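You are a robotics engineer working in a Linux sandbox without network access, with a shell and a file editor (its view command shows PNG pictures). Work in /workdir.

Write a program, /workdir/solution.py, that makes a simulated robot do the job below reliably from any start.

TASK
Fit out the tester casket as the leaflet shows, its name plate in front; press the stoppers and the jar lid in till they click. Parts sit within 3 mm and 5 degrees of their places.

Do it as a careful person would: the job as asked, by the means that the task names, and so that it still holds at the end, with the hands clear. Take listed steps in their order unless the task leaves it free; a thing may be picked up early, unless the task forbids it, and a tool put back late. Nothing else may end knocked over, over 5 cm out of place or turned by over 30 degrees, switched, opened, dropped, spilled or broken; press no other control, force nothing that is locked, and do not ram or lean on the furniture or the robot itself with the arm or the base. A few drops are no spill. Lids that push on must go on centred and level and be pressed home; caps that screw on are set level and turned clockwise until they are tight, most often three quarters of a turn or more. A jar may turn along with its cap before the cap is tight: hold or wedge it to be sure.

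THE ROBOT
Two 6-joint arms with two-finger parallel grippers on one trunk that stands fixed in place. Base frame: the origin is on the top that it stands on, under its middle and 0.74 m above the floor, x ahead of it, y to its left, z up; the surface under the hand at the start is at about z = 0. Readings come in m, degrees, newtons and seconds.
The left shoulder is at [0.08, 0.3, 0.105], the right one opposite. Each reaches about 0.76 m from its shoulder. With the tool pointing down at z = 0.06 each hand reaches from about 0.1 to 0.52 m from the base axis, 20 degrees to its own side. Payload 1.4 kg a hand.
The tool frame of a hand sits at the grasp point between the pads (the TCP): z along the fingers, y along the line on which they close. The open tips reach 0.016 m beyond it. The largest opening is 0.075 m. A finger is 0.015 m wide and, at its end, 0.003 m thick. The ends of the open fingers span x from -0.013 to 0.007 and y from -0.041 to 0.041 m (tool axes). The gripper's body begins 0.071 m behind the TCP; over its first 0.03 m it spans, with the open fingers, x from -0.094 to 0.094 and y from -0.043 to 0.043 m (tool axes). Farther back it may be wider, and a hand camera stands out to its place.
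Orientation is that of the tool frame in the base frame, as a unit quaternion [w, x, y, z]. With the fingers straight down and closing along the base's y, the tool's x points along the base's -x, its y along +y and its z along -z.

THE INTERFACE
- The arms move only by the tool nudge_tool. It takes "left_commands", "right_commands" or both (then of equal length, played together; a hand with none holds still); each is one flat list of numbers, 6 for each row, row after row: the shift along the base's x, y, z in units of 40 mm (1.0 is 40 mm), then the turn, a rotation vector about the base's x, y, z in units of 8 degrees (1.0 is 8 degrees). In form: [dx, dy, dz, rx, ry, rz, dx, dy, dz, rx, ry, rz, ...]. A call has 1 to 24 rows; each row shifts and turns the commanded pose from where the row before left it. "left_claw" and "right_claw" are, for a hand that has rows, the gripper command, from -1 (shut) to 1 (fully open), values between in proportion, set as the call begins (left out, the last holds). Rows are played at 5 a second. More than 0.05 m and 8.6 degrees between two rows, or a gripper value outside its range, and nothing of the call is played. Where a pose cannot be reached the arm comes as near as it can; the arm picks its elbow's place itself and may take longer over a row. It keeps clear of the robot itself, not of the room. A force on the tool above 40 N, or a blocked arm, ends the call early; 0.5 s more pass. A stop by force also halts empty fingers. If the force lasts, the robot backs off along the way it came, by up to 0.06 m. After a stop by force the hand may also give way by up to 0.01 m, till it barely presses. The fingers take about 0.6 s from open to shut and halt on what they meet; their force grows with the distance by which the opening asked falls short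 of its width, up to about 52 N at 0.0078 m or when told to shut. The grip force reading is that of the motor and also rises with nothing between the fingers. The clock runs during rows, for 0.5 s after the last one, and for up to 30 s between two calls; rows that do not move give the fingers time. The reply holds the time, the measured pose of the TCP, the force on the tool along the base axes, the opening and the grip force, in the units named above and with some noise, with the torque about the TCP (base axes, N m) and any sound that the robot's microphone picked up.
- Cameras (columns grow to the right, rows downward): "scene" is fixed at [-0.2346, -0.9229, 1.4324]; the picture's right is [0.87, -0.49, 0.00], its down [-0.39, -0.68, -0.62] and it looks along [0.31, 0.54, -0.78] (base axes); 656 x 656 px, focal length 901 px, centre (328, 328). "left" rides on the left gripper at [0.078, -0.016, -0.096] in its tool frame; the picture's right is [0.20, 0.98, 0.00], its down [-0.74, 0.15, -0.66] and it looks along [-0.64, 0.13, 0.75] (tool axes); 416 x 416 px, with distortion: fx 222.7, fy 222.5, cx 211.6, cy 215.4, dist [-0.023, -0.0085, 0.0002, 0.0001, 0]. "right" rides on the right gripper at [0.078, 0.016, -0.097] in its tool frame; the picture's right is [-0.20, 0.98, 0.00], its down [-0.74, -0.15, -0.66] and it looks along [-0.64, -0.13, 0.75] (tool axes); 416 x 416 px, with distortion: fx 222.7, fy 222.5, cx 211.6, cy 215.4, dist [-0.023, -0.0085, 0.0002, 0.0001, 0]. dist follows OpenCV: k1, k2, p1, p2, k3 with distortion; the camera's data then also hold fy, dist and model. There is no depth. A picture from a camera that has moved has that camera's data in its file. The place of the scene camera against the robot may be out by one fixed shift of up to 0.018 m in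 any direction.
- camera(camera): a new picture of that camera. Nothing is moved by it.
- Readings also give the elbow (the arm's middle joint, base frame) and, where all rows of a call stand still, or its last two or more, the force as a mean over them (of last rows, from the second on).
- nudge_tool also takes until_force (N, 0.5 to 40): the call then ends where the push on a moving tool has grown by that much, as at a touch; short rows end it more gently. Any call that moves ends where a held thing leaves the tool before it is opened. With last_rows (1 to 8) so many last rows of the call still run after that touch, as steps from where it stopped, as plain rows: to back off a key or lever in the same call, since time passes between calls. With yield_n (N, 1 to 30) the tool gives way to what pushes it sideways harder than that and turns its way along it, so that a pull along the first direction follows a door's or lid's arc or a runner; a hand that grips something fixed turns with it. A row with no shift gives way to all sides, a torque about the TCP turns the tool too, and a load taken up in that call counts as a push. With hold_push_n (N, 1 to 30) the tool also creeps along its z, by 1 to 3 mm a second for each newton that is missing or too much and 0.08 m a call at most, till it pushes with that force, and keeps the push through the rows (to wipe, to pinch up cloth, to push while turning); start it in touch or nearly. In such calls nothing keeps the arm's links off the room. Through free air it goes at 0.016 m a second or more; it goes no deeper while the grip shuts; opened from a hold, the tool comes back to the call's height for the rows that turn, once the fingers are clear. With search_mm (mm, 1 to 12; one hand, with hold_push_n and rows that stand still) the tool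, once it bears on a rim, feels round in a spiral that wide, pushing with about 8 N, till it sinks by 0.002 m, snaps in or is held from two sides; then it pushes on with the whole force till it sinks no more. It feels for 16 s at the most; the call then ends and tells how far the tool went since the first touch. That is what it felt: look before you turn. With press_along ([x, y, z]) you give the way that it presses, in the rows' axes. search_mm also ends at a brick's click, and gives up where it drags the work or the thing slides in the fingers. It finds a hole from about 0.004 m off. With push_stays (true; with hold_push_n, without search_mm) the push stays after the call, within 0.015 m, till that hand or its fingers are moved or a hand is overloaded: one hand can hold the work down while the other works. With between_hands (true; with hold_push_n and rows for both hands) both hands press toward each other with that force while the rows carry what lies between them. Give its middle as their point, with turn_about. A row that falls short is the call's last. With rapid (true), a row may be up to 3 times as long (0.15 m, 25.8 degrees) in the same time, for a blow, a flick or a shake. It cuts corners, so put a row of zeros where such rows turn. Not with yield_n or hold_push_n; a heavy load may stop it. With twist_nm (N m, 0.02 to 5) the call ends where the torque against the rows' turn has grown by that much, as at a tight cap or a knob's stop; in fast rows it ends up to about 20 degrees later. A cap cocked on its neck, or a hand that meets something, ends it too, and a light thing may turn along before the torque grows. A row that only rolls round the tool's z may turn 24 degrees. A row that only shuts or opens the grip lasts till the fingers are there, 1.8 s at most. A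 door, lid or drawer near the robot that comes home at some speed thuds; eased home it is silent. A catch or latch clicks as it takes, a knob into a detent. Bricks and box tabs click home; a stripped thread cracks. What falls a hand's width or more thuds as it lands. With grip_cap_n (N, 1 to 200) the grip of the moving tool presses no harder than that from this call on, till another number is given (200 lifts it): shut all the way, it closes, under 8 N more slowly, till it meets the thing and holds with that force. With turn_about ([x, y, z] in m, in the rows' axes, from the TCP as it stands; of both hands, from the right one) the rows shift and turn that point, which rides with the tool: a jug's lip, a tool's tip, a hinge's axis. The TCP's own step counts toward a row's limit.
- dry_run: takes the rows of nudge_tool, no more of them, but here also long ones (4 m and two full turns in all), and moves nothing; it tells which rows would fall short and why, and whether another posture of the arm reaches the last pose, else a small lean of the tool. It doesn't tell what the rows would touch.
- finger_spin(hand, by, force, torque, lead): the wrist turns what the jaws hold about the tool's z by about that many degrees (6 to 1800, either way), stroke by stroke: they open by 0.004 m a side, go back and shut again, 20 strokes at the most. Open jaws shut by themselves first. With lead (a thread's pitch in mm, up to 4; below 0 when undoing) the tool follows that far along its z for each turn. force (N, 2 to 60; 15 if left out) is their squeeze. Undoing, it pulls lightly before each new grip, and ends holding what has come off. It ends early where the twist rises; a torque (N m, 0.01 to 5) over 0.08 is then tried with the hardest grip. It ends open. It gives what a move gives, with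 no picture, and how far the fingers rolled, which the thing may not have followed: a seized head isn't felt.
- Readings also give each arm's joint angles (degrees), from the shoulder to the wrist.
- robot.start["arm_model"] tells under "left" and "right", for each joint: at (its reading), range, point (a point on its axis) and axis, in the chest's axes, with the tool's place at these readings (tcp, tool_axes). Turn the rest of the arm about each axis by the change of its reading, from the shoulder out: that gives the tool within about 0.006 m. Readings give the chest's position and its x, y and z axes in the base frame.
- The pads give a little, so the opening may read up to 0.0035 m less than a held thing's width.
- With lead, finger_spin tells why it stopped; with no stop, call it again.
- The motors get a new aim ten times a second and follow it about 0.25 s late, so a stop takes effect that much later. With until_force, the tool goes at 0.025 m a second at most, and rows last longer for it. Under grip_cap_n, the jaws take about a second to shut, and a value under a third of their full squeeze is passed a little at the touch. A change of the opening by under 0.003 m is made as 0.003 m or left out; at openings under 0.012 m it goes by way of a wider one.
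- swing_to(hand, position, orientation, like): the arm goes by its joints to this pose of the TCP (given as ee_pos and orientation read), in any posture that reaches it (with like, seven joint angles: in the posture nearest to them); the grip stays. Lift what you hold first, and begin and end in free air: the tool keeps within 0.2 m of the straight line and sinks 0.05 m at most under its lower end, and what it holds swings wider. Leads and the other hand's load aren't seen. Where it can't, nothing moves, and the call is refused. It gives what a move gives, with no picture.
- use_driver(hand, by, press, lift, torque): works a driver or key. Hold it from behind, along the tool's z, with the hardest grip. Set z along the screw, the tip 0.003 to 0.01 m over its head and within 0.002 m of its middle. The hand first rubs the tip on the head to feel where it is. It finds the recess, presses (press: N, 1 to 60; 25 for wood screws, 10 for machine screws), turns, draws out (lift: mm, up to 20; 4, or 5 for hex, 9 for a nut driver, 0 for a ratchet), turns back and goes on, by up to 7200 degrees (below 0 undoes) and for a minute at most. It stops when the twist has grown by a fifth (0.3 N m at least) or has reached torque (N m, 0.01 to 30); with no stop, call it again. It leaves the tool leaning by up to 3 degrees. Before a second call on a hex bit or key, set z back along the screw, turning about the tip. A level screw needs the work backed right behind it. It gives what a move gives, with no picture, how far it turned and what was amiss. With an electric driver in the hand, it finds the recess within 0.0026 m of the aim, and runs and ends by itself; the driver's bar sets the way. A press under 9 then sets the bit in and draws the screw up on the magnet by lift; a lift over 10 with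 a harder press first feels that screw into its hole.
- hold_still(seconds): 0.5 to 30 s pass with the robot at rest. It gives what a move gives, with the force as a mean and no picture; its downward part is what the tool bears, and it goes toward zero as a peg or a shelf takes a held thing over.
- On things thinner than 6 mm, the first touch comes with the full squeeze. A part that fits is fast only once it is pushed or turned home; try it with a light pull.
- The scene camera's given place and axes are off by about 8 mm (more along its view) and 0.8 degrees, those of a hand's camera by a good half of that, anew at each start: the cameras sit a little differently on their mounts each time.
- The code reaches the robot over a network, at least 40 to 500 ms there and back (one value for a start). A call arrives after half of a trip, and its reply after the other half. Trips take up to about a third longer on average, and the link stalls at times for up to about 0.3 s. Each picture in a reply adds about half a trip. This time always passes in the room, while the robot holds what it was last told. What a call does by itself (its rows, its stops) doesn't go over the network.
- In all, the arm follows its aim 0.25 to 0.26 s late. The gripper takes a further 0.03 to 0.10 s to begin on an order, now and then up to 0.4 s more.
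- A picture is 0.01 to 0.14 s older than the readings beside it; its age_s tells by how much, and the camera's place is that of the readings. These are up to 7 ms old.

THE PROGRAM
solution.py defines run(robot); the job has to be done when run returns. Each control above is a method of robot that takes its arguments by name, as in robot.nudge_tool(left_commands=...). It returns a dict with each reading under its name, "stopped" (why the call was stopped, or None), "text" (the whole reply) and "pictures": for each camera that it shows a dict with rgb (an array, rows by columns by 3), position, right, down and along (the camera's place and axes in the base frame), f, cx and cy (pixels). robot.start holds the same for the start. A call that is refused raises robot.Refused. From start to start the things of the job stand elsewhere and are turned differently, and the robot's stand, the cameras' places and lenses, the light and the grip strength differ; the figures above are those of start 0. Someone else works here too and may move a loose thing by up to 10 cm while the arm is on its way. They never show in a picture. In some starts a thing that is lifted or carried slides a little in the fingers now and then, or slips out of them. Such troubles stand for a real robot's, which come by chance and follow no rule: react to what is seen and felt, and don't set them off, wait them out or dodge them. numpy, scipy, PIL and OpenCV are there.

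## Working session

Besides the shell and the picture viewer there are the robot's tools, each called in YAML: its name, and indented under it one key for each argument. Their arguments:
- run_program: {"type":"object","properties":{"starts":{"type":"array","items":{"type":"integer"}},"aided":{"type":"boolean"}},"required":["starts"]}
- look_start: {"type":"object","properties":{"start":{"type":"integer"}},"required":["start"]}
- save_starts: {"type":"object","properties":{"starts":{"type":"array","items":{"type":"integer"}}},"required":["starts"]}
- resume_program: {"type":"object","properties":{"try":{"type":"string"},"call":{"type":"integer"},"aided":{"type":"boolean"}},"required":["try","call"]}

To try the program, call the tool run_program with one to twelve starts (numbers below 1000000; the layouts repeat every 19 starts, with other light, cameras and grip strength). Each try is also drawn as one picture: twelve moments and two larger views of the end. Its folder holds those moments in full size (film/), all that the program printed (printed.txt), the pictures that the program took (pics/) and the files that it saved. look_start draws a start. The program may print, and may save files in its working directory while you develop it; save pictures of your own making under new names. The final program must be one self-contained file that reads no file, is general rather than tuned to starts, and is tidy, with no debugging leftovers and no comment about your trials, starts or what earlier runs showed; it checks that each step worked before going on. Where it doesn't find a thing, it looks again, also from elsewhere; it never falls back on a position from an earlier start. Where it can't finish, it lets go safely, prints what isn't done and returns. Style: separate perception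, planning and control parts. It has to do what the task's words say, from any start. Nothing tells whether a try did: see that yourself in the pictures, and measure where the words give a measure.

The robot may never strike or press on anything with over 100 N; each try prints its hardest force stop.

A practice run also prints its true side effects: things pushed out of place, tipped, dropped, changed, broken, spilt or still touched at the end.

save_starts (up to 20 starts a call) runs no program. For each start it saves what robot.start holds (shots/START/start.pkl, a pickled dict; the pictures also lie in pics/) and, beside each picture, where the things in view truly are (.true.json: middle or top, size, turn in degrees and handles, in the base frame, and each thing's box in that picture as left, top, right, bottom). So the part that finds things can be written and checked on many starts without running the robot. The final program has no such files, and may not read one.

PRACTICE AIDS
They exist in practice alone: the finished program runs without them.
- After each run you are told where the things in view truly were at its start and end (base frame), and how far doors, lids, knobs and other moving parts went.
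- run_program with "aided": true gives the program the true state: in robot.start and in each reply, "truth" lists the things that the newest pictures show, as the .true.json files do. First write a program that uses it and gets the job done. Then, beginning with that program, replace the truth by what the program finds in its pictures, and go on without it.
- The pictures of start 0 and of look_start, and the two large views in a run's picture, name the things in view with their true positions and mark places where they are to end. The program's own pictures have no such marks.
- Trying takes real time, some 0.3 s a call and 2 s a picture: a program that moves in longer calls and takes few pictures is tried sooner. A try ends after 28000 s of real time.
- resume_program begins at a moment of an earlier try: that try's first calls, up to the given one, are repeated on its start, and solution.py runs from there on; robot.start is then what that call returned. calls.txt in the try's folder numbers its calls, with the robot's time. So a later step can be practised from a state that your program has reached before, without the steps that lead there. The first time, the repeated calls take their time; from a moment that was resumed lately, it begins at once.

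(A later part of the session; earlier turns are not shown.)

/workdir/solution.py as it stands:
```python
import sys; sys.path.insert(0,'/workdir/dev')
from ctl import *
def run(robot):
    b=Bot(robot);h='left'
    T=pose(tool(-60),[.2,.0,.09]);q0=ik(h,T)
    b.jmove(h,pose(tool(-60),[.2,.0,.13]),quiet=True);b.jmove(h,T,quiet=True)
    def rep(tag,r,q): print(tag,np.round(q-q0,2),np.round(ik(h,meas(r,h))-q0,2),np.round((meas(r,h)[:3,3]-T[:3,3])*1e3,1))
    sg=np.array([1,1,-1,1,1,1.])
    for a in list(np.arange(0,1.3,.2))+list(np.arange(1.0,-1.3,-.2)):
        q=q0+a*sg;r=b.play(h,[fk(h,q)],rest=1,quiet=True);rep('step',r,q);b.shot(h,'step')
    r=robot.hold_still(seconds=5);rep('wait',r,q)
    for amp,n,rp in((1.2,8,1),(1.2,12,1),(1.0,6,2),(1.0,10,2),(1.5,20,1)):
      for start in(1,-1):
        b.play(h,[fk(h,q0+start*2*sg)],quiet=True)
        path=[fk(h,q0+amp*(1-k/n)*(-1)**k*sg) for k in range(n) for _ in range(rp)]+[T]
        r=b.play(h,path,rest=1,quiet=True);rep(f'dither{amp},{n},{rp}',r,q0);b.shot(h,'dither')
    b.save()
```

```bash
cd /workdir; ls; wc -l src/* dev/*.py; cat build.py
```

```text
build.py
core.py
dev
mont.py
pics
runs
shots
solution.py
src
start0
v
  171 src/a_base.py
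  170 src/c_vision.py
  102 src/d_calib.py
   48 dev/ctl.py
   53 dev/kin.py
   30 dev/t1.py
   15 dev/t2.py
   32 dev/t3.py
   29 dev/t4.py
   22 dev/t5.py
   22 dev/t6.py
   13 dev/t7.py
   24 dev/u1.py
   29 dev/u2.py
  109 dev/vis.py
  869 total
import glob,sys
txt='\n\n'.join(open(f).read().rstrip()+'\n' for f in sorted(glob.glob('/workdir/src/*.py')))
open('/workdir/core.py','w').write(txt)
if 'final' in sys.argv: open('/workdir/solution.py','w').write(txt)
```

```bash
cd /workdir; cat src/a_base.py src/c_vision.py src/d_calib.py
```

```text
"""Fit out the tester casket as its leaflet shows, name plate towards the robot.

The file has four parts:
  geometry    frames, the arm's kinematics and the sizes of the parts
  perception  pictures, edge models, the calibration of the arms, finding the parts
  planning    clearances, grasps, places and paths
  control     moving the arms, and the steps of the job
Lengths are in metres and angles in degrees, but for twists, which hold radians.
"""
import itertools
from dataclasses import dataclass, field

import cv2
import numpy as np
from scipy import ndimage
from scipy.spatial.transform import Rotation

# ======================================================================================
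# Geometry
# ======================================================================================

MM = 0.001
DEG = np.pi / 180
UP = np.array([0.0, 0.0, 1.0])
SIDES = {"left": 1, "right": -1}


def unit(v):
    return v / (np.linalg.norm(v, axis=-1, keepdims=True) + 1e-12)


def wrap(angle, period=360.0):
    return (angle + period / 2) % period - period / 2


def heading(v):
    return np.arctan2(v[..., 1], v[..., 0]) / DEG


def shift(*offset):
    """The frame of a pure shift, from three numbers or from an array of vectors."""
    offset = np.asarray(offset[0] if len(offset) == 1 else offset, float)
    frame = np.zeros(offset.shape[:-1] + (4, 4)) + np.eye(4)
    frame[..., :3, 3] = offset
    return frame


def turn(axis, angle):
    """The frame of a turn about 'x', 'y' or 'z'; the angle may be an array."""
    angle = np.asarray(angle, float) * DEG
    i, j = {"x": (1, 2), "y": (2, 0), "z": (0, 1)}[axis]
    frame = np.zeros(angle.shape + (4, 4)) + np.eye(4)
    frame[..., i, i] = frame[..., j, j] = np.cos(angle)
    frame[..., j, i] = np.sin(angle)
    frame[..., i, j] = -np.sin(angle)
    return frame


def on_table(x, y, yaw=0.0, z=0.0):
    return shift(x, y, z) @ turn("z", yaw)


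def invert(frame):
    result = np.zeros_like(frame) + np.eye(4)
    result[..., :3, :3] = np.swapaxes(frame[..., :3, :3], -1, -2)
    result[..., :3, 3] = -np.einsum("...ji,...j->...i", frame[..., :3, :3], frame[..., :3, 3])
    return result


def apply(frame, points):
    """Points (n by 3, or one) carried by a frame, or by each of an array of frames."""
    points = np.asarray(points, float)
    if points.ndim == 1:
        return frame[..., :3, :3] @ points + frame[..., :3, 3]
    return points @ np.swapaxes(frame[..., :3, :3], -1, -2) + frame[..., None, :3, 3]


def from_twist(twist):
    twist = np.asarray(twist, float)
    frame = shift(twist[..., :3])
    frame[..., :3, :3] = Rotation.from_rotvec(twist[..., 3:]).as_matrix()
    return frame


def to_twist(frame):
    return np.concatenate([frame[..., :3, 3], Rotation.from_matrix(frame[..., :3, :3]).as_rotvec()], -1)


def about(point, motion):
    """The motion with its turn centred on the point."""
    return shift(point) @ motion @ shift(-np.asarray(point))


def between(start, end, count):
    """Frames along the straight way from start (left out) to end."""
    step = to_twist(invert(start) @ end)
    return start @ from_twist(np.linspace(0, 1, count + 1)[1:, None] * step)


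def tilt_of(frame):
    return np.arccos(np.clip(frame[..., 2, 2], -1, 1)) / DEG


def spread(x, y, z, rx, ry, rz):
    """The covariance of a twist from its standard deviations in mm and degrees."""
    return np.diag(np.array([x * MM, y * MM, z * MM, rx * DEG, ry * DEG, rz * DEG]) ** 2)


FINGERS_DOWN = turn("y", 180)


class Linkage:
    """Kinematics of one arm. Joints: swing, shoulder, elbow, pitch, side, roll."""

    FOOT, UPPER, FORE, WRIST = 0.02, 0.264, np.hypot(0.245, 0.06), 0.074
    CRANK = np.arctan2(0.06, 0.245) / DEG
    HAND = np.array([0.044, 0.0, 0.1663])
    LOW = np.array([-148.0, -88.0, 2.0, -88.0, -88.0, -118.0])
    HIGH = np.array([148.0, 118.0, 175.0, 88.0, 88.0, 118.0])

    def __init__(self, base):
        self.base = np.asarray(base, float)

    def links(self, q):
        """The frames of the shoulder, the elbow, the wrist and the hand's root."""
        swing, shoulder, elbow, pitch, side, roll = np.moveaxis(np.asarray(q, float), -1, 0)
        upper = shift(self.base) @ turn("z", swing) @ shift(self.FOOT, 0, 0) @ turn("y", shoulder)
        fore = upper @ shift(0, 0, self.UPPER) @ turn("y", elbow - self.CRANK)
        wrist = fore @ shift(0, 0, self.FORE) @ turn("y", pitch + self.CRANK - 180)
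        hand = wrist @ shift(0, 0, -self.WRIST) @ turn("x", side) @ turn("z", roll) @ FINGERS_DOWN
        return upper, fore, wrist, hand

    def forward(self, q):
        return self.links(q)[3] @ shift(self.HAND)

    def inverse(self, tool):
        """Joint angles for tool poses; a pose out of reach gives an elbow beyond its range."""
        root = apply(tool, -self.HAND) - self.base
        swing = heading(root)
        rest = turn("z", -swing) @ tool @ FINGERS_DOWN
        pitch = np.arctan2(rest[..., 0, 2], rest[..., 2, 2])
        side = -np.arcsin(np.clip(rest[..., 1, 2], -1, 1))
        roll = np.arctan2(rest[..., 1, 0], rest[..., 1, 1])
        out = np.hypot(root[..., 0], root[..., 1]) - self.FOOT + self.WRIST * np.sin(pitch)
        up = root[..., 2] + self.WRIST * np.cos(pitch)
        cosine = (out**2 + up**2 - self.UPPER**2 - self.FORE**2) / (2 * self.UPPER * self.FORE)
        bend = np.arccos(np.clip(cosine, -1, 1))
        lean = np.arctan2(out, up) - np.arctan2(self.FORE * np.sin(bend), self.UPPER + self.FORE * np.cos(bend))
        elbow = bend / DEG + self.CRANK
        wrist = 180 + (pitch - lean) / DEG - elbow
        return np.stack([swing, lean / DEG, np.where(cosine < 1, elbow, -90), wrist, side / DEG, roll / DEG], -1)

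    def margin(self, q):
        """Degrees left to the nearest joint end; a nearly straight elbow counts as one."""
        ends = np.minimum(q - self.LOW, self.HIGH - q).min(-1)
        return np.minimum(ends, q[..., 2] - self.CRANK - 12)

    def torques(self, q, force, point):
        """Joint torques from a force on the hand at a point (both in the base frame)."""
        upper, fore, wrist, hand = self.links(q)
        axes = np.stack([upper[..., :3, 1] * 0 + UP, upper[..., :3, 1], fore[..., :3, 1], wrist[..., :3, 1],
                         wrist[..., :3, 0], -hand[..., :3, 2]], -2)
        pivots = np.stack([upper[..., :3, 3] * 0 + self.base] + [f[..., :3, 3] for f in (upper, fore, wrist, hand, hand)], -2)
        return (axes * np.cross(np.asarray(point)[..., None, :] - pivots, force)).sum(-1)

    def weight_torques(self, q):
        upper, fore, wrist, hand = self.links(q)
        torques = self.torques(q, -9.8 * UP, apply(hand, [0.015, 0, 0.04]))
        torques[..., :2] += self.torques(q, -13 * UP, fore[..., :3, 3])[..., :2]
        torques[..., :3] += self.torques(q, -9.8 * UP, wrist[..., :3, 3])[..., :3]
        return torques
# ======================================================================================
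# Perception: pictures and edge fitting
# ======================================================================================


class View:
    """One picture with its lens and the camera's pose as far as it is known."""

    DIRECTIONS = 12

    def __init__(self, picture):
        self.rgb = np.asarray(picture["rgb"])
        self.focal = np.array([picture["f"], picture.get("fy", picture["f"])], float)
        self.centre = np.array([picture["cx"], picture["cy"]]) - 0.5
        self.distortion = np.array(picture.get("dist", np.zeros(5)), float)
        self.pose = shift(picture["position"])
        axes = np.c_[picture["right"], picture["down"], picture["along"]]
        self.pose[:3, :3] = Rotation.from_matrix(axes).as_matrix()
        self.smooth = cv2.GaussianBlur(self.rgb.astype(np.float32), (0, 0), 0.55)
        self.dim = 0.15 * float(np.median(self.smooth)) + 5
        self.clear = np.zeros(self.rgb.shape[:2], bool)
        self.clear[3:-3, 3:-3] = True
        self._distances = None

    @property
    def eye(self):
        return self.pose[:3, 3]

    def project(self, points):
        local = (points - self.eye) @ self.pose[:3, :3]
        depth = np.maximum(local[..., 2], 1e-3)
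        x, y = local[..., 0] / depth, local[..., 1] / depth
        k1, k2, p1, p2 = self.distortion[:4]
        r2 = np.minimum(x * x + y * y, 2.5)
        gain = 1 + r2 * (k1 + k2 * r2)
        flat = np.stack([x * gain + 2 * p1 * x * y + p2 * (r2 + 2 * x * x),
                         y * gain + 2 * p2 * x * y + p1 * (r2 + 2 * y * y)], -1)
        return flat * self.focal + self.centre

    def rays(self, pixels):
        lens = np.array([[self.focal[0], 0, self.centre[0]], [0, self.focal[1], self.centre[1]], [0, 0, 1]])
        flat = cv2.undistortPoints(np.array(pixels, float).reshape(-1, 1, 2), lens, self.distortion)[:, 0]
        return np.c_[flat, np.ones(len(flat))] @ self.pose[:3, :3].T

    def at_height(self, pixels, z):
        rays = self.rays(pixels)
        return self.eye + rays * (z - self.eye[2]) / np.minimum(rays[:, 2:], -1e-3)

    def lookup(self, image, pixels):
        """The image's values at the nearest pixels."""
        index = np.clip(np.rint(pixels), 0, len(self.clear) - 1).astype(int)
        return image[index[..., 1], index[..., 0]]

    def colours(self, pixels):
        grid = pixels.astype(np.float32).reshape(len(pixels), -1, 2)
        values = cv2.remap(self.smooth, grid, None, cv2.INTER_CUBIC, borderMode=cv2.BORDER_REPLICATE)
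        return np.maximum(values, 0).reshape(pixels.shape[:-1] + (3,))

    def cover(self, points, margin):
        """Mark the outline of a convex body as hiding what is behind it."""
        pixels = np.clip(self.project(points), -3000, 3000)
        hull = cv2.convexHull(np.rint(pixels).astype(np.int32))
        mask = np.zeros(self.clear.shape, np.uint8)
        cv2.fillPoly(mask, [hull], 1)
        cv2.polylines(mask, [hull], True, 1, 2 * margin + 1)
        self.clear &= mask == 0

    def edge_distances(self):
        """For each direction, the distance of every pixel from an edge that runs that way."""
        if self._distances is None:
            image = cv2.GaussianBlur(np.log(self.smooth + self.dim), (0, 0), 0.6)
            gx, gy = cv2.Sobel(image, cv2.CV_32F, 1, 0) / 8, cv2.Sobel(image, cv2.CV_32F, 0, 1) / 8
            even, odd = (gx * gx - gy * gy).mean(2), 2 * (gx * gy).mean(2)
            angle, strength = np.arctan2(odd, even) / 2, np.sqrt(np.hypot(even, odd))
            rows, columns = np.indices(angle.shape, np.float32)
            ridge = strength > 0.03
            for sign in (1, -1):
                ridge &= strength >= cv2.remap(strength, columns + sign * np.cos(angle),
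                                               rows + sign * np.sin(angle), cv2.INTER_LINEAR)
            layers = [ridge & (np.cos(2 * (angle - k * np.pi / self.DIRECTIONS)) > 0.8) for k in range(self.DIRECTIONS)]
            self._distances = np.stack([cv2.distanceTransform((~layer).astype(np.uint8), cv2.DIST_L2, 3)
                                        for layer in layers])
        return self._distances


@dataclass
class Fit:
    """A model laid on a picture."""

    pose: np.ndarray
    information: np.ndarray  # what the picture alone tells about a twist of the pose
    support: float  # the share of the visible edge points that lie on an edge
    count: int  # how many edge points were visible
    surprise: float  # how far the pose is from the expected one, in standard deviations


def edge_pixels(view, edges, poses):
    """Where edge points fall in the picture, and the edges' normals there."""
    pixels = view.project(apply(poses, edges[:, :3]))
    along = unit(view.project(apply(poses, edges[:, :3] + 2e-4 * edges[:, 3:6])) - pixels)
    return pixels, along[..., ::-1] * [-1, 1]


def rough_scores(view, edges, poses, blur):
    """How well each of many poses puts the edges on like-directed edges of the picture."""
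    pixels, normals = edge_pixels(view, edges, poses)
    layer = np.rint(heading(normals) / 180 * view.DIRECTIONS).astype(int) % view.DIRECTIONS
    index = np.clip(np.rint(pixels), 0, len(view.clear) - 1).astype(int)
    near = np.exp(-0.5 * (view.edge_distances()[layer, index[..., 1], index[..., 0]] / blur) ** 2)
    return np.where(view.clear[index[..., 1], index[..., 0]], near, 0.35).mean(-1)


def seek_edges(view, pixels, normals, reach):
    """Offsets along the normals to the likeliest edge, and its contrast."""
    steps = np.arange(-reach - 1, reach + 1.01, 0.5)
    line = pixels[:, None] + steps[:, None] * normals[:, None]
    sideways = (normals[:, ::-1] * [1, -1])[:, None]
    profile = view.colours(np.stack([line - sideways, line, line + sideways], 2)).mean(2)
    change = profile[:, 2:] - profile[:, :-2]
    slope = np.linalg.norm(change, axis=-1)
    contrast = np.linalg.norm(change / (profile[:, 1:-1] + view.dim), axis=-1)[:, 1:-1]
    before, middle, after = slope[:, :-2], slope[:, 1:-1], slope[:, 2:]
    contrast = contrast * ((middle >= before) & (middle > after))
    offsets = steps[2:-2] + 0.25 * (before - after) / np.minimum(before - 2 * middle + after, -1e-6)
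    best = np.arange(len(pixels)), (np.sqrt(contrast) * np.exp(-0.5 * (steps[2:-2] / reach) ** 2)).argmax(1)
    return np.clip(offsets[best], -reach - 1, reach + 1), contrast[best]


def refine(view, model, expected, covariance, start=None, reaches=(3, 2, 1.5, 1.5)):
    """Pull a model onto the picture's edges. model(pose) gives its visible edge points."""
    twist = np.zeros(6) if start is None else start.copy()
    stiffness = np.linalg.inv(covariance)
    nudges = np.vstack([np.zeros(6), 1e-5 * np.eye(6)])
    for reach in reaches:
        pose = expected @ from_twist(twist)
        edges = model(pose)
        edges = edges[view.lookup(view.clear, view.project(apply(pose, edges[:, :3])))]
        if len(edges) < 8:
            return Fit(expected, np.zeros((6, 6)), 0.0, len(edges), 0.0)
        pixels, normals = edge_pixels(view, edges, pose)
        offsets, contrast = seek_edges(view, pixels, normals, reach)
        found = pixels + offsets[:, None] * normals
        trust = np.clip(contrast / 0.08 - 0.4, 0, 1) * min(1.0, 60 / len(edges)) / (reach / 3) ** 2
        for _ in range(3):
            trial = view.project(apply(expected @ from_twist(twist + nudges), edges[:, :3]))
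            misses = ((trial - found) * normals).sum(-1)
            slopes = (misses[1:] - misses[0]).T / 1e-5
            weights = trust / (1 + (misses[0] * 2.5 / reach) ** 2) ** 2
            information = slopes.T @ (slopes * weights[:, None])
            twist -= np.linalg.solve(information + stiffness, slopes.T @ (weights * misses[0]) + stiffness @ twist)
    support = np.mean((np.abs(misses[0]) < 0.8) & (contrast > 0.05))
    return Fit(expected @ from_twist(twist), information, support, len(edges), np.sqrt(twist @ stiffness @ twist))


def locate(view, model, expected, covariance, samples=2400, keep=4):
    """Search all round the expected pose, then refine the best few guesses."""
    edges = model(expected)
    if len(edges) < 8:
        return Fit(expected, np.zeros((6, 6)), 0.0, 0, 0.0)
    edges = edges[np.linspace(0, len(edges) - 1, min(80, len(edges))).astype(int)]
    random, root = np.random.default_rng(0), np.linalg.cholesky(covariance)
    guesses = np.zeros((1, 6))
    for scatter, blur, share in ((1.2, 2.2, 1.0), (0.3, 1.5, 0.5), (0.1, 1.2, 0.25)):
        guesses = np.repeat(guesses, int(samples * share) // len(guesses), 0)
        guesses = guesses + scatter * random.normal(size=guesses.shape)
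        scores = rough_scores(view, edges, expected @ from_twist(guesses @ root.T), blur)
        guesses = guesses[np.argsort(0.003 * (guesses**2).sum(1) - scores)[:30]]
    fits = [refine(view, model, expected, covariance, root @ guess) for guess in guesses[:keep]]
    fits.append(refine(view, model, expected, covariance))
    return max(fits, key=lambda fit: fit.support * min(1.0, fit.count / 30) - 0.004 * fit.surprise**2)
# ======================================================================================
# Perception: where the hands and cameras truly are
# ======================================================================================


@dataclass
class Posture:
    """An arm as its motors tell it: the angles, and on which side of its play each joint is."""

    side: str
    angles: np.ndarray
    play: np.ndarray


class Calibration:
    """Least squares over the errors of both arms and the places of landmarks on the table.

    An arm has 24 numbers: for each joint an offset, a sag under load and a play (degrees), and
    a twist for its camera's mount. A landmark has three: x, y and yaw.
    """

    USUAL = np.r_[np.zeros(6), 0, 0.06, 0.15, 0.6, 1.4, 1.0, -0.17, -0.04, 0, 0, 0, -0.08, np.zeros(6)]
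    DOUBT = np.r_[2, 1, 1.2, 3, 1.5, 3.5, 1e-3, 0.05, 0.12, 0.4, 0.8, 1.0, 0.05, 0.04, 0.03, 0.04, 0.04, 0.06,
                  [4 * MM] * 3, [0.45 * DEG] * 3]
    JITTER = np.array([0.06, 0.05, 0.05, 0.08, 0.08, 0.1])
    BLOCKS = {"left": np.arange(24), "right": np.arange(24, 48)}

    def __init__(self, linkages, mounts):
        self.linkages, self.mounts = linkages, mounts
        self.prior, self.doubt = np.tile(self.USUAL, 2), np.tile(self.DOUBT, 2)
        self.values, self.covariance = self.prior.copy(), np.diag(self.doubt**2)
        self.sightings = []

    def errors(self, posture, numbers=None):
        """True joint angles less the read ones."""
        numbers = self.values[self.BLOCKS[posture.side]] if numbers is None else numbers
        load = self.linkages[posture.side].weight_torques(posture.angles)
        return numbers[..., :6] + numbers[..., 6:12] * load + numbers[..., 12:18] * posture.play

    def tool(self, posture, numbers=None):
        return self.linkages[posture.side].forward(posture.angles + self.errors(posture, numbers))

    def mount(self, side, numbers=None):
        numbers = self.values[self.BLOCKS[side]] if numbers is None else numbers
        return self.mounts[side] @ from_twist(numbers[..., 18:24])

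    def add_landmark(self, pose):
        """A new landmark near the pose; gives the indices of its numbers."""
        first = len(self.values)
        place, doubt = [pose[0, 3], pose[1, 3], heading(pose[:3, 0])], np.array([0.03, 0.03, 10.0])
        self.prior, self.doubt = np.r_[self.prior, place], np.r_[self.doubt, doubt]
        self.values = np.r_[self.values, place]
        self.covariance = np.pad(self.covariance, (0, 3))
        self.covariance[first:, first:] = np.diag(doubt**2)
        return np.arange(first, first + 3)

    def place(self, landmark):
        return on_table(*self.values[landmark])

    def _predict(self, posture, landmark):
        """A landmark (or, with None, the tool) as seen from the hand's camera, with its slopes."""
        indices = self.BLOCKS[posture.side] if landmark is None else np.r_[self.BLOCKS[posture.side], landmark]
        numbers = self.values[indices] + np.vstack([np.zeros(len(indices)), 1e-5 * np.eye(len(indices))])
        seen = invert(self.mount(posture.side, numbers))
        if landmark is not None:
            places = shift(np.c_[numbers[:, 24:26], np.zeros(len(numbers))]) @ turn("z", numbers[:, 26])
            seen = seen @ invert(self.tool(posture, numbers)) @ places
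        slopes = to_twist(invert(seen[0]) @ seen[1:]).T / 1e-5
        noise = (slopes[:, :6] * self.JITTER**2) @ slopes[:, :6].T + spread(0.15, 0.15, 0.15, 0.03, 0.03, 0.03)
        return seen[0], indices, slopes, noise

    def uncertainty(self, posture, landmark):
        """The covariance of a landmark's twist against the hand's camera."""
        _, indices, slopes, noise = self._predict(posture, landmark)
        return slopes @ self.covariance[np.ix_(indices, indices)] @ slopes.T + noise

    def _terms(self, posture, landmark, seen, information):
        predicted, indices, slopes, noise = self._predict(posture, landmark)
        weight = information @ np.linalg.inv(np.eye(6) + noise @ information)
        wanted = slopes @ (self.values - self.prior)[indices] + to_twist(invert(predicted) @ seen)
        return indices, slopes.T @ weight @ slopes, slopes.T @ weight @ wanted

    def observe(self, posture, landmark, seen, information):
        """Take in one sighting, given in the camera's frame."""
        sighting = (posture, landmark, seen, information)
        self.sightings.append((sighting, self._terms(*sighting)))
        self._solve()

    def polish(self):
        """Go over all sightings again with what is known by now."""
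        for _ in range(2):
            self.sightings = [(sighting, self._terms(*sighting)) for sighting, _ in self.sightings]
            self._solve()

    def _solve(self):
        information, pull = np.diag(self.doubt**-2.0), np.zeros(len(self.values))
        for _, (indices, matrix, vector) in self.sightings:
            information[np.ix_(indices, indices)] += matrix
            pull[indices] += vector
        scale = np.outer(self.doubt, self.doubt)
        self.covariance = np.linalg.inv(information * scale) * scale
        self.values = self.prior + self.covariance @ pull
```

```bash
cd /workdir; cat dev/ctl.py dev/vis.py dev/u1.py dev/u2.py mont.py solution.py; ls runs v shots/0
```

```text
from kin import *
import pickle
class Bot:
    def __init__(s,robot):
        s.r=robot; s.last=robot.start; s.cmd={h:meas(robot.start,h) for h in SIDE}; s.shots=[]; s.truth=robot.start.get('truth')
    def rows(s,h,path):
        out=[];T=s.cmd[h]
        for P in path:
            out+=list((P[:3,3]-T[:3,3])/.04)+list(rv(P[:3,:3]@T[:3,:3].T)/8);T=P
        return [float(x) for x in out]
    def play(s,h,path,rest=2,quiet=False,**kw):
        path=list(path)+[path[-1]]*rest
        for i in range(0,len(path),24):
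            r=s.r.nudge_tool(**{h+'_commands':s.rows(h,path[i:i+24])},**kw); s.cmd[h]=path[i:i+24][-1]; s.last=r
            extra={k:v for k,v in r.items() if k not in s.r.start and 'joints allow' not in k and 'mean force' not in k}
            if r['stopped'] or extra: print('   !!',r['stopped'],extra)
            if r['stopped']: break
        M=meas(r,h);C=s.cmd[h]
        if not quiet: print(f"{r['time_s']:.1f}",h,'cmd',C[:3,3],'dp',np.round((M[:3,3]-C[:3,3])*1e3,1),'dr',np.round(rv(M[:3,:3]@C[:3,:3].T),1),'dq',np.round(joints(r,h)-ik(h,C),1),'F',r[h+'_ft_force'],r[h+'_grip_width'],r[h+'_grasp_force'])
        return r
    def line(s,h,T,step=.03,turn=7,**kw):
        A=s.cmd[h];dp=T[:3,3]-A[:3,3];w=rv(T[:3,:3]@A[:3,:3].T)
        n=int(max(1,np.ceil(np.linalg.norm(dp)/step),np.ceil(np.linalg.norm(w)/turn)))
        path=[pose(Rot.from_rotvec(w*k/n,degrees=True).as_matrix()@A[:3,:3],A[:3,3]+dp*k/n) for k in range(1,n+1)]
        m=min(margin(h,P) for P in path)
        if m<1: print('  margin',m)
        return s.play(h,path,**kw)
    def jmove(s,h,T,**kw):
        q0=ik(h,s.cmd[h]);q1=ik(h,T)
        if margin(h,T)<1: print('unreachable',T[:3,3],q1); return None
        for n in range(1,80):
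            path=[fk(h,q0+(q1-q0)*k/n) for k in range(1,n+1)]
            rw=np.array(s.rows(h,path)).reshape(-1,6)
            if np.linalg.norm(rw[:,:3],axis=1).max()<1.1 and np.linalg.norm(rw[:,3:],axis=1).max()<1.03: break
        return s.play(h,path,**kw)
    def shot(s,h,tag=''):
        c=s.r.camera(camera=h);p=c['pictures'][h]
        s.truth=c.get('truth')
        s.shots.append(dict(cam=h,tag=tag,pic=p,read={k:v for k,v in s.last.items() if k not in('pictures','text','truth')},cmd={k:v.copy() for k,v in s.cmd.items()},truth=s.truth))
        return p
    def save(s): pickle.dump(s.shots,open('shots.pkl','wb'))
def tool(yaw=0,pitch=0,az=None):
    az=yaw if az is None else az
    return Rz(az)@Ry(pitch)@Rz(yaw-az)@DOWN
def view(h,target,dist,yaw,pitch=0):
    R=tool(yaw,pitch);s=SIDE[h]
    c=np.array([.078,-.016*s,-.0965]);a=np.array([-.64+.17,.133*s,.754+.13]);a/=np.linalg.norm(a)
    return pose(R,np.array(target)-R@(c+a*dist))
from kin import *
import cv2
from scipy import ndimage as ndi
class View:
    def __init__(s,pic,T=None):
        s.rgb=pic['rgb']; s.f=np.array([pic['f'],pic.get('fy',pic['f'])]); s.c=np.array([pic['cx'],pic['cy']])-OFF
        s.dist=np.array(pic.get('dist',np.zeros(5)),float)
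        R=np.c_[pic['right'],pic['down'],pic['along']]; R=Rot.from_matrix(R).as_matrix()
        s.T=pose(R,pic['position']) if T is None else T
        s.img=cv2.GaussianBlur(np.log(s.rgb.astype(np.float32)+20),(0,0),.6)
        s.free=np.ones(s.rgb.shape[:2],bool)
    def proj(s,P,T=None):
        T=s.T if T is None else T
        Q=(P-T[:3,3])@T[:3,:3]; z=np.maximum(Q[...,2],1e-3); x=Q[...,0]/z;y=Q[...,1]/z
        k1,k2,p1,p2,_=s.dist; r2=np.minimum(x*x+y*y,2.5); k=1+k1*r2+k2*r2*r2
        return np.stack([x*k+2*p1*x*y+p2*(r2+2*x*x),y*k+p1*(r2+2*y*y)+2*p2*x*y],-1)*s.f+s.c
    def rays(s,uv):
        K=np.array([[s.f[0],0,s.c[0]],[0,s.f[1],s.c[1]],[0,0,1]])
        xy=cv2.undistortPoints(np.asarray(uv,float).reshape(-1,1,2),K,s.dist).reshape(-1,2)
        return np.c_[xy,np.ones(len(xy))]@s.T[:3,:3].T
    def hit(s,uv,z):
        d=s.rays(uv);return s.T[:3,3]+d*((z-s.T[2,3])/d[:,2:3])
    def sample(s,uv,img=None):
        uv=uv.astype(np.float32);sh=uv.shape[:-1];uv=uv.reshape(sh[0],-1,2)
        o=cv2.remap(s.img if img is None else img,uv[...,0],uv[...,1],cv2.INTER_CUBIC,borderMode=cv2.BORDER_REPLICATE)
        return o.reshape(sh+o.shape[2:])
    def ok(s,uv):
        H,W=s.free.shape;i=np.round(uv).astype(int)
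        return (i[...,0]>2)&(i[...,0]<W-3)&(i[...,1]>2)&(i[...,1]<H-3)&s.free[np.clip(i[...,1],0,H-1),np.clip(i[...,0],0,W-1)]
OFF=0.5
def tf(T,P): return P@T[:3,:3].T+T[:3,3]
def inv(T): return pose(T[:3,:3].T,-T[:3,:3].T@T[:3,3])
def delta(x): return pose(Rot.from_rotvec(x[3:]).as_matrix(),x[:3])
def seg(a,b,step=.003,trim=.002):
    a=np.array(a,float);b=np.array(b,float);L=np.linalg.norm(b-a);t=(b-a)/L
    u=np.linspace(trim,L-trim,max(2,int(L/step)))
    return np.c_[a+u[:,None]*t,np.tile(t,(len(u),1))]
def search(v,uv,n,r):
    o=np.arange(-r-1,r+1.01,.5);t=n[:,::-1]*[1,-1]
    G=uv[:,None,None]+o[None,:,None,None]*n[:,None,None]+np.array([-1,0,1.])[None,None,:,None]*t[:,None,None]
    p=v.sample(G).mean(2); g=np.linalg.norm(p[:,2:]-p[:,:-2],axis=-1); o=o[1:-1]
    pk=(g[:,1:-1]>=g[:,:-2])&(g[:,1:-1]>g[:,2:])
    sc=np.where(pk,np.sqrt(g[:,1:-1])*np.exp(-.5*(o[1:-1]/r)**2),0); k=sc.argmax(1)+1;i=np.arange(len(k))
    a,b,c=g[i,k-1],g[i,k],g[i,k+1]
    return o[k]+.25*(a-c)/np.minimum(a-2*b+c,-1e-6)*(sc.max(1)>0),b*(sc.max(1)>0)
def match(v,E,T,r):
    P=tf(T,E[:,:3]);uv=v.proj(P);t=v.proj(P+1e-4*E[:,3:6]@T[:3,:3].T)-uv;t/=np.linalg.norm(t,axis=1)[:,None]+1e-12
    n=t[:,::-1]*[-1,1]; d,g=search(v,uv,n,r)
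    k=v.ok(uv)&(g>.04)
    return k,uv+d[:,None]*n,n,g
def fit(v,model,T,sig,radii=(8,6,4,3,2,1.5)):
    T0=T;x=np.zeros(6)
    for r in radii:
        T=T0@delta(x);E=model(tf(inv(T),v.T[:3,3]));k,m,n,g=match(v,E,T,r);E=E[k];m=m[k];n=n[k]
        f=lambda x:((v.proj(tf(T0@delta(x),E[:,:3]))-m)*n).sum(1)
        for it in range(4):
            e=f(x);J=np.stack([(f(x+1e-5*d)-e)/1e-5 for d in np.eye(6)],1)
            w=1/(1+(e/(r/4))**2)**2/(r/2)**2
            H=J.T@(J*w[:,None])+np.diag(1/sig**2);x=x-np.linalg.solve(H,J.T@(w*e)+x/sig**2)
    e=f(x)
    return T0@delta(x),dict(e=e,E=E,m=m,n=n,H=H,good=(abs(e)<.7).sum()/max(1,k.size),rms=np.sqrt(np.mean(np.minimum(e**2,.5))))
def draw(v,items,S=3,crop=None):
    im=cv2.resize(v.rgb,None,fx=S,fy=S,interpolation=cv2.INTER_CUBIC)
    for uv,col in items:
        for p in uv: 
            if np.abs(p).max()<2000: cv2.circle(im,tuple(int(a) for a in np.round(((p+.5)*S-.5)*16)),12,col,-1,cv2.LINE_AA,4)
    if crop is not None: 
        x0,y0,x1,y1=[int(max(0,a)*S) for a in crop]; im=im[y0:y1,x0:x1]
    return np.ascontiguousarray(im)
NB=12
def chamfer(v,th=.035):
    if hasattr(v,'dt'): return v.dt
    im=cv2.GaussianBlur(v.img,(0,0),.6)
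    gx=cv2.Sobel(im,cv2.CV_32F,1,0)/8;gy=cv2.Sobel(im,cv2.CV_32F,0,1)/8
    a=(gx*gx).mean(2);b=(gx*gy).mean(2);c=(gy*gy).mean(2)
    ang=.5*np.arctan2(2*b,a-c);mag=np.sqrt(np.hypot(a-c,2*b))
    Y,X=np.mgrid[:mag.shape[0],:mag.shape[1]].astype(np.float32);cx=np.cos(ang);sy=np.sin(ang)
    e=(mag>th)&(mag>=cv2.remap(mag,X+cx,Y+sy,cv2.INTER_LINEAR))&(mag>=cv2.remap(mag,X-cx,Y-sy,cv2.INTER_LINEAR))&v.free
    v.edge=e
    v.dt=np.stack([cv2.distanceTransform((~(e&(np.cos(2*(ang-k*np.pi/NB))>np.cos(np.radians(36))))).astype(np.uint8),cv2.DIST_L2,3) for k in range(NB)])
    return v.dt
def cscore(v,E,Ts,sig):
    dt=chamfer(v);P=np.einsum('nij,mj->nmi',Ts[:,:3,:3],E[:,:3])+Ts[:,None,:3,3];D=np.einsum('nij,mj->nmi',Ts[:,:3,:3],E[:,3:6])
    uv=v.proj(P);t=v.proj(P+1e-3*D)-uv;k=np.round((np.arctan2(t[...,1],t[...,0])/np.pi+.5)*NB).astype(int)%NB
    ok=v.ok(uv);i=np.clip(np.round(uv).astype(int),0,dt.shape[1]-1)
    return np.where(ok,np.exp(-.5*(dt[k,i[...,1],i[...,0]]/sig)**2),.35).mean(1)
def deltas(X):
    T=np.tile(np.eye(4),(len(X),1,1));T[:,:3,:3]=Rot.from_rotvec(X[:,3:]).as_matrix();T[:,:3,3]=X[:,:3];return T
def locate(v,model,T,sig,n=3000,keep=6):
    rng=np.random.default_rng(0);E=model(tf(inv(T),v.T[:3,3]));E=E[::max(1,len(E)//90)]
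    X=rng.normal(size=(n,6))*sig;sc=cscore(v,E,T@deltas(X),2.)
    for shrink,s in((.3,1.5),(.12,1.2)):
        top=X[np.argsort(-sc)[:30]];X=np.repeat(top,n//60,0);X=X+rng.normal(size=X.shape)*sig*shrink;sc=cscore(v,E,T@deltas(X),s)
    c=[fit(v,model,T@delta(x),sig,(3,2,1.5,1.5)) for x in X[np.argsort(-sc)[:keep]]]
    return max(c,key=lambda c:c[1]['good'])
def casket(c,a=.093,b=.051,ai=.082,bi=.040,h=.041):
    E=[]
    for sx,sy in((1,1),(-1,1),(-1,-1),(1,-1)):
        nx,ny=-sy,sx
        E.append(seg([a*sx,b*sy,h],[a*nx,b*ny,h]));E.append(seg([ai*sx,bi*sy,h],[ai*nx,bi*ny,h]))
    for s in(1,-1):
        if c[0]*s>a+.02:E.append(seg([a*s,-b,0],[a*s,b,0]))
        if c[1]*s>b+.02:E.append(seg([-a,b*s,0],[a,b*s,0]))
        for t in(1,-1):
            if (c[0]*s>a)!=(c[1]*t>b):E.append(seg([a*s,b*t,0],[a*s,b*t,h]))
    return np.vstack(E)
def fmask(S):
    allv=np.stack([s['pic']['rgb'] for s in S]).astype(float)
    return ndi.binary_dilation(ndi.binary_opening((np.percentile(allv.max(3),85,axis=0)<125)&(np.percentile(np.ptp(allv,axis=3),85,axis=0)<22),iterations=2),iterations=3)
import sys;sys.path[:0]=['/workdir']
from core import *
import pickle,vis,kin,time
out=pickle.load(open('/workdir/v/res.pkl','rb'))
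L={s:Linkage([.06,.3*k,.105]) for s,k in SIDES.items()}
res={}
for run in('005_start1','005_start7'):
    A=pickle.load(open(f'/workdir/runs/{run}/shots.pkl','rb'))
    mounts={h:invert(kin.meas(s['read'],h))@View(s['pic']).pose for h in SIDES for s in [[a for a in A if a['cam']==h][0]]}
    cal=Calibration(L,mounts);lm=cal.add_landmark(out[run,'left'][0]['C'])
    for h in SIDES:
        S=[s for s in A if s['cam']==h and s['tag']=='casket'];fm=vis.fmask(S);prev=None;log=[];t=time.time()
        for k,s in enumerate(S):
            q=L[h].inverse(kin.meas(s['read'],h));play=np.clip((L[h].inverse(s['cmd'][h])-q)/.2,-1,1) if prev is None else np.clip(play+(q-prev)/.2,-1,1);prev=q
            P=Posture(h,q,play);v=View(s['pic']);v.clear&=~fm;v.pose=cal.tool(P)@cal.mount(h)
            model=lambda T:vis.casket(apply(invert(T),v.eye))
            C=cal.place(lm);f=locate(v,model,C,cal.uncertainty(P,lm))
            d=to_twist(invert(C)@f.pose);log.append(f'{f.support:.2f}/{f.surprise:.1f}/{np.linalg.norm(d[:3])*1e3:.1f}')
            cal.observe(P,lm,invert(v.pose)@f.pose,f.information)
            if k==7: cal.polish()
        cal.polish();x=cal.values[cal.BLOCKS[h]];sd=np.sqrt(np.diag(cal.covariance))[cal.BLOCKS[h]]
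        print(run,h,'%.1fs'%(time.time()-t),' '.join(log[:22]));print('   ',x[:18].round(2),(x[18:]*1e3).round(1),(sd[18:]*1e3).round(1),cal.values[lm])
        res[run,h]=(cal.mount(h),[s for s in A if s['cam']==h and s['tag']=='finger'])
pickle.dump(res,open('/workdir/v/mounts.pkl','wb'))
import sys;sys.path[:0]=['/workdir']
from core import *
import pickle,vis,kin,time
from scipy.optimize import least_squares
out=pickle.load(open('/workdir/v/res.pkl','rb'))
L={s:Linkage([.06,.3*k,.105]) for s,k in SIDES.items()}
for (run,h),R in out.items():
    fm=vis.fmask([r['s'] for r in R]);C=R[0]['C'];D=[];prev=None
    for r in R:
        s=r['s'];q=L[h].inverse(kin.meas(s['read'],h));play=np.clip((L[h].inverse(s['cmd'][h])-q)/.2,-1,1) if prev is None else np.clip(play+(q-prev)/.2,-1,1);prev=q
        v=View(s['pic']);v.clear&=~fm;X0=invert(kin.meas(s['read'],h))@v.pose
        f=refine(v,lambda T:vis.casket(apply(invert(T),v.eye)),r['T'],spread(9,9,9,5,5,5),reaches=(1.5,1.5))
        D.append((q,play,invert(v.pose)@f.pose,np.linalg.cholesky(f.information).T))
    q,play,M,W=[np.array(a) for a in zip(*D)];tau=L[h].weight_torques(q)
    sig=np.r_[Calibration.DOUBT,[12e-3]*3,[.02]*3,[3e-3]*3,[.01]*3,[.3]*6,[.3]*12]
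    for name,idx in(('base all',range(24,30)),('base+sgn',list(range(24,30))+list(range(36,42)))):
        idx=np.r_[np.arange(24),list(idx)].astype(int)
        def full(y): x=np.r_[Calibration.USUAL,np.zeros(30)];x[idx]+=y[:len(idx)]*sig[idx];return x
        def f(y):
            x=full(y);dq=x[:6]+x[6:12]*tau+x[12:18]*play+x[36:42]*np.tanh(tau/.1)+x[42:48]*np.sin(2*q*DEG)+x[48:54]*np.cos(2*q*DEG)
            T=about(L[h].base,from_twist(x[24:30]))@L[h].forward(q+dq)@from_twist(x[30:36])@X0@from_twist(x[18:24])
            Cc=C@from_twist([y[-3]*3e-4,y[-2]*3e-4,0,0,0,y[-1]*.3*DEG])
            return np.r_[np.einsum('nij,nj->ni',W,to_twist(invert(M)@invert(T)@Cc)).ravel()/2,y]
        o=least_squares(f,np.zeros(len(idx)+3));x=full(o.x)
        print(run,h,name,'cost %.0f'%(2*o.cost),'off',x[:6].round(1),'sag',x[6:12].round(2),'play',x[12:18].round(2),'base',(x[24:30]*1e3).round(1),x[36:42].round(2))
        if name=='base all':
          for P in ([.4,.3*SIDES[h],.125],[.3,.3*SIDES[h],.05],[.3,0,.05]):
            T0=shift(P)@FINGERS_DOWN;q0=L[h].inverse(T0);T=about(L[h].base,from_twist(x[24:30]))@L[h].forward(q0+x[:6]+x[6:12]*L[h].weight_torques(q0));print('     ',P,((T[:3,3]-P)*1e3).round(1),(to_twist(T@invert(T0))[3:]/DEG).round(1),end='')
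          print()
import sys
from PIL import Image, ImageDraw
def mont(files,out,cols=3,scale=1.0,rot=0):
    ims=[Image.open(f).convert('RGB') if isinstance(f,str) else Image.fromarray(f) for f in files]
    ims=[i.rotate(rot).resize((int(i.width*scale),int(i.height*scale)),Image.BICUBIC) for i in ims]
    w=max(i.width for i in ims);h=max(i.height for i in ims)
    rows=(len(ims)+cols-1)//cols
    W=Image.new('RGB',(w*cols,h*rows))
    for k,i in enumerate(ims):
        if isinstance(files[k],str): ImageDraw.Draw(i).text((3,3),files[k].split('/')[-1],fill=(255,255,0))
        W.paste(i,((k%cols)*w,(k//cols)*h))
    W.save(out)
if __name__=='__main__':
    mont(sys.argv[5:],sys.argv[1],int(sys.argv[2]),float(sys.argv[3]),int(sys.argv[4]))
import sys; sys.path.insert(0,'/workdir/dev')
from ctl import *
def run(robot):
    b=Bot(robot);h='left'
    T=pose(tool(-60),[.2,.0,.09]);q0=ik(h,T)
    b.jmove(h,pose(tool(-60),[.2,.0,.13]),quiet=True);b.jmove(h,T,quiet=True)
    def rep(tag,r,q): print(tag,np.round(q-q0,2),np.round(ik(h,meas(r,h))-q0,2),np.round((meas(r,h)[:3,3]-T[:3,3])*1e3,1))
    sg=np.array([1,1,-1,1,1,1.])
    for a in list(np.arange(0,1.3,.2))+list(np.arange(1.0,-1.3,-.2)):
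        q=q0+a*sg;r=b.play(h,[fk(h,q)],rest=1,quiet=True);rep('step',r,q);b.shot(h,'step')
    r=robot.hold_still(seconds=5);rep('wait',r,q)
    for amp,n,rp in((1.2,8,1),(1.2,12,1),(1.0,6,2),(1.0,10,2),(1.5,20,1)):
      for start in(1,-1):
        b.play(h,[fk(h,q0+start*2*sg)],quiet=True)
        path=[fk(h,q0+amp*(1-k/n)*(-1)**k*sg) for k in range(n) for _ in range(rp)]+[T]
        r=b.play(h,path,rest=1,quiet=True);rep(f'dither{amp},{n},{rp}',r,q0);b.shot(h,'dither')
    b.save()
runs:
002_start1
003_start14
004_start14
005_start1
005_start7
006_start1

shots/0:
pics
start.pkl

v:
a.png
b.png
c.png
d.png
m0.png
m1.png
m2.png
m3.png
m4.png
mounts.pkl
res.pkl
```

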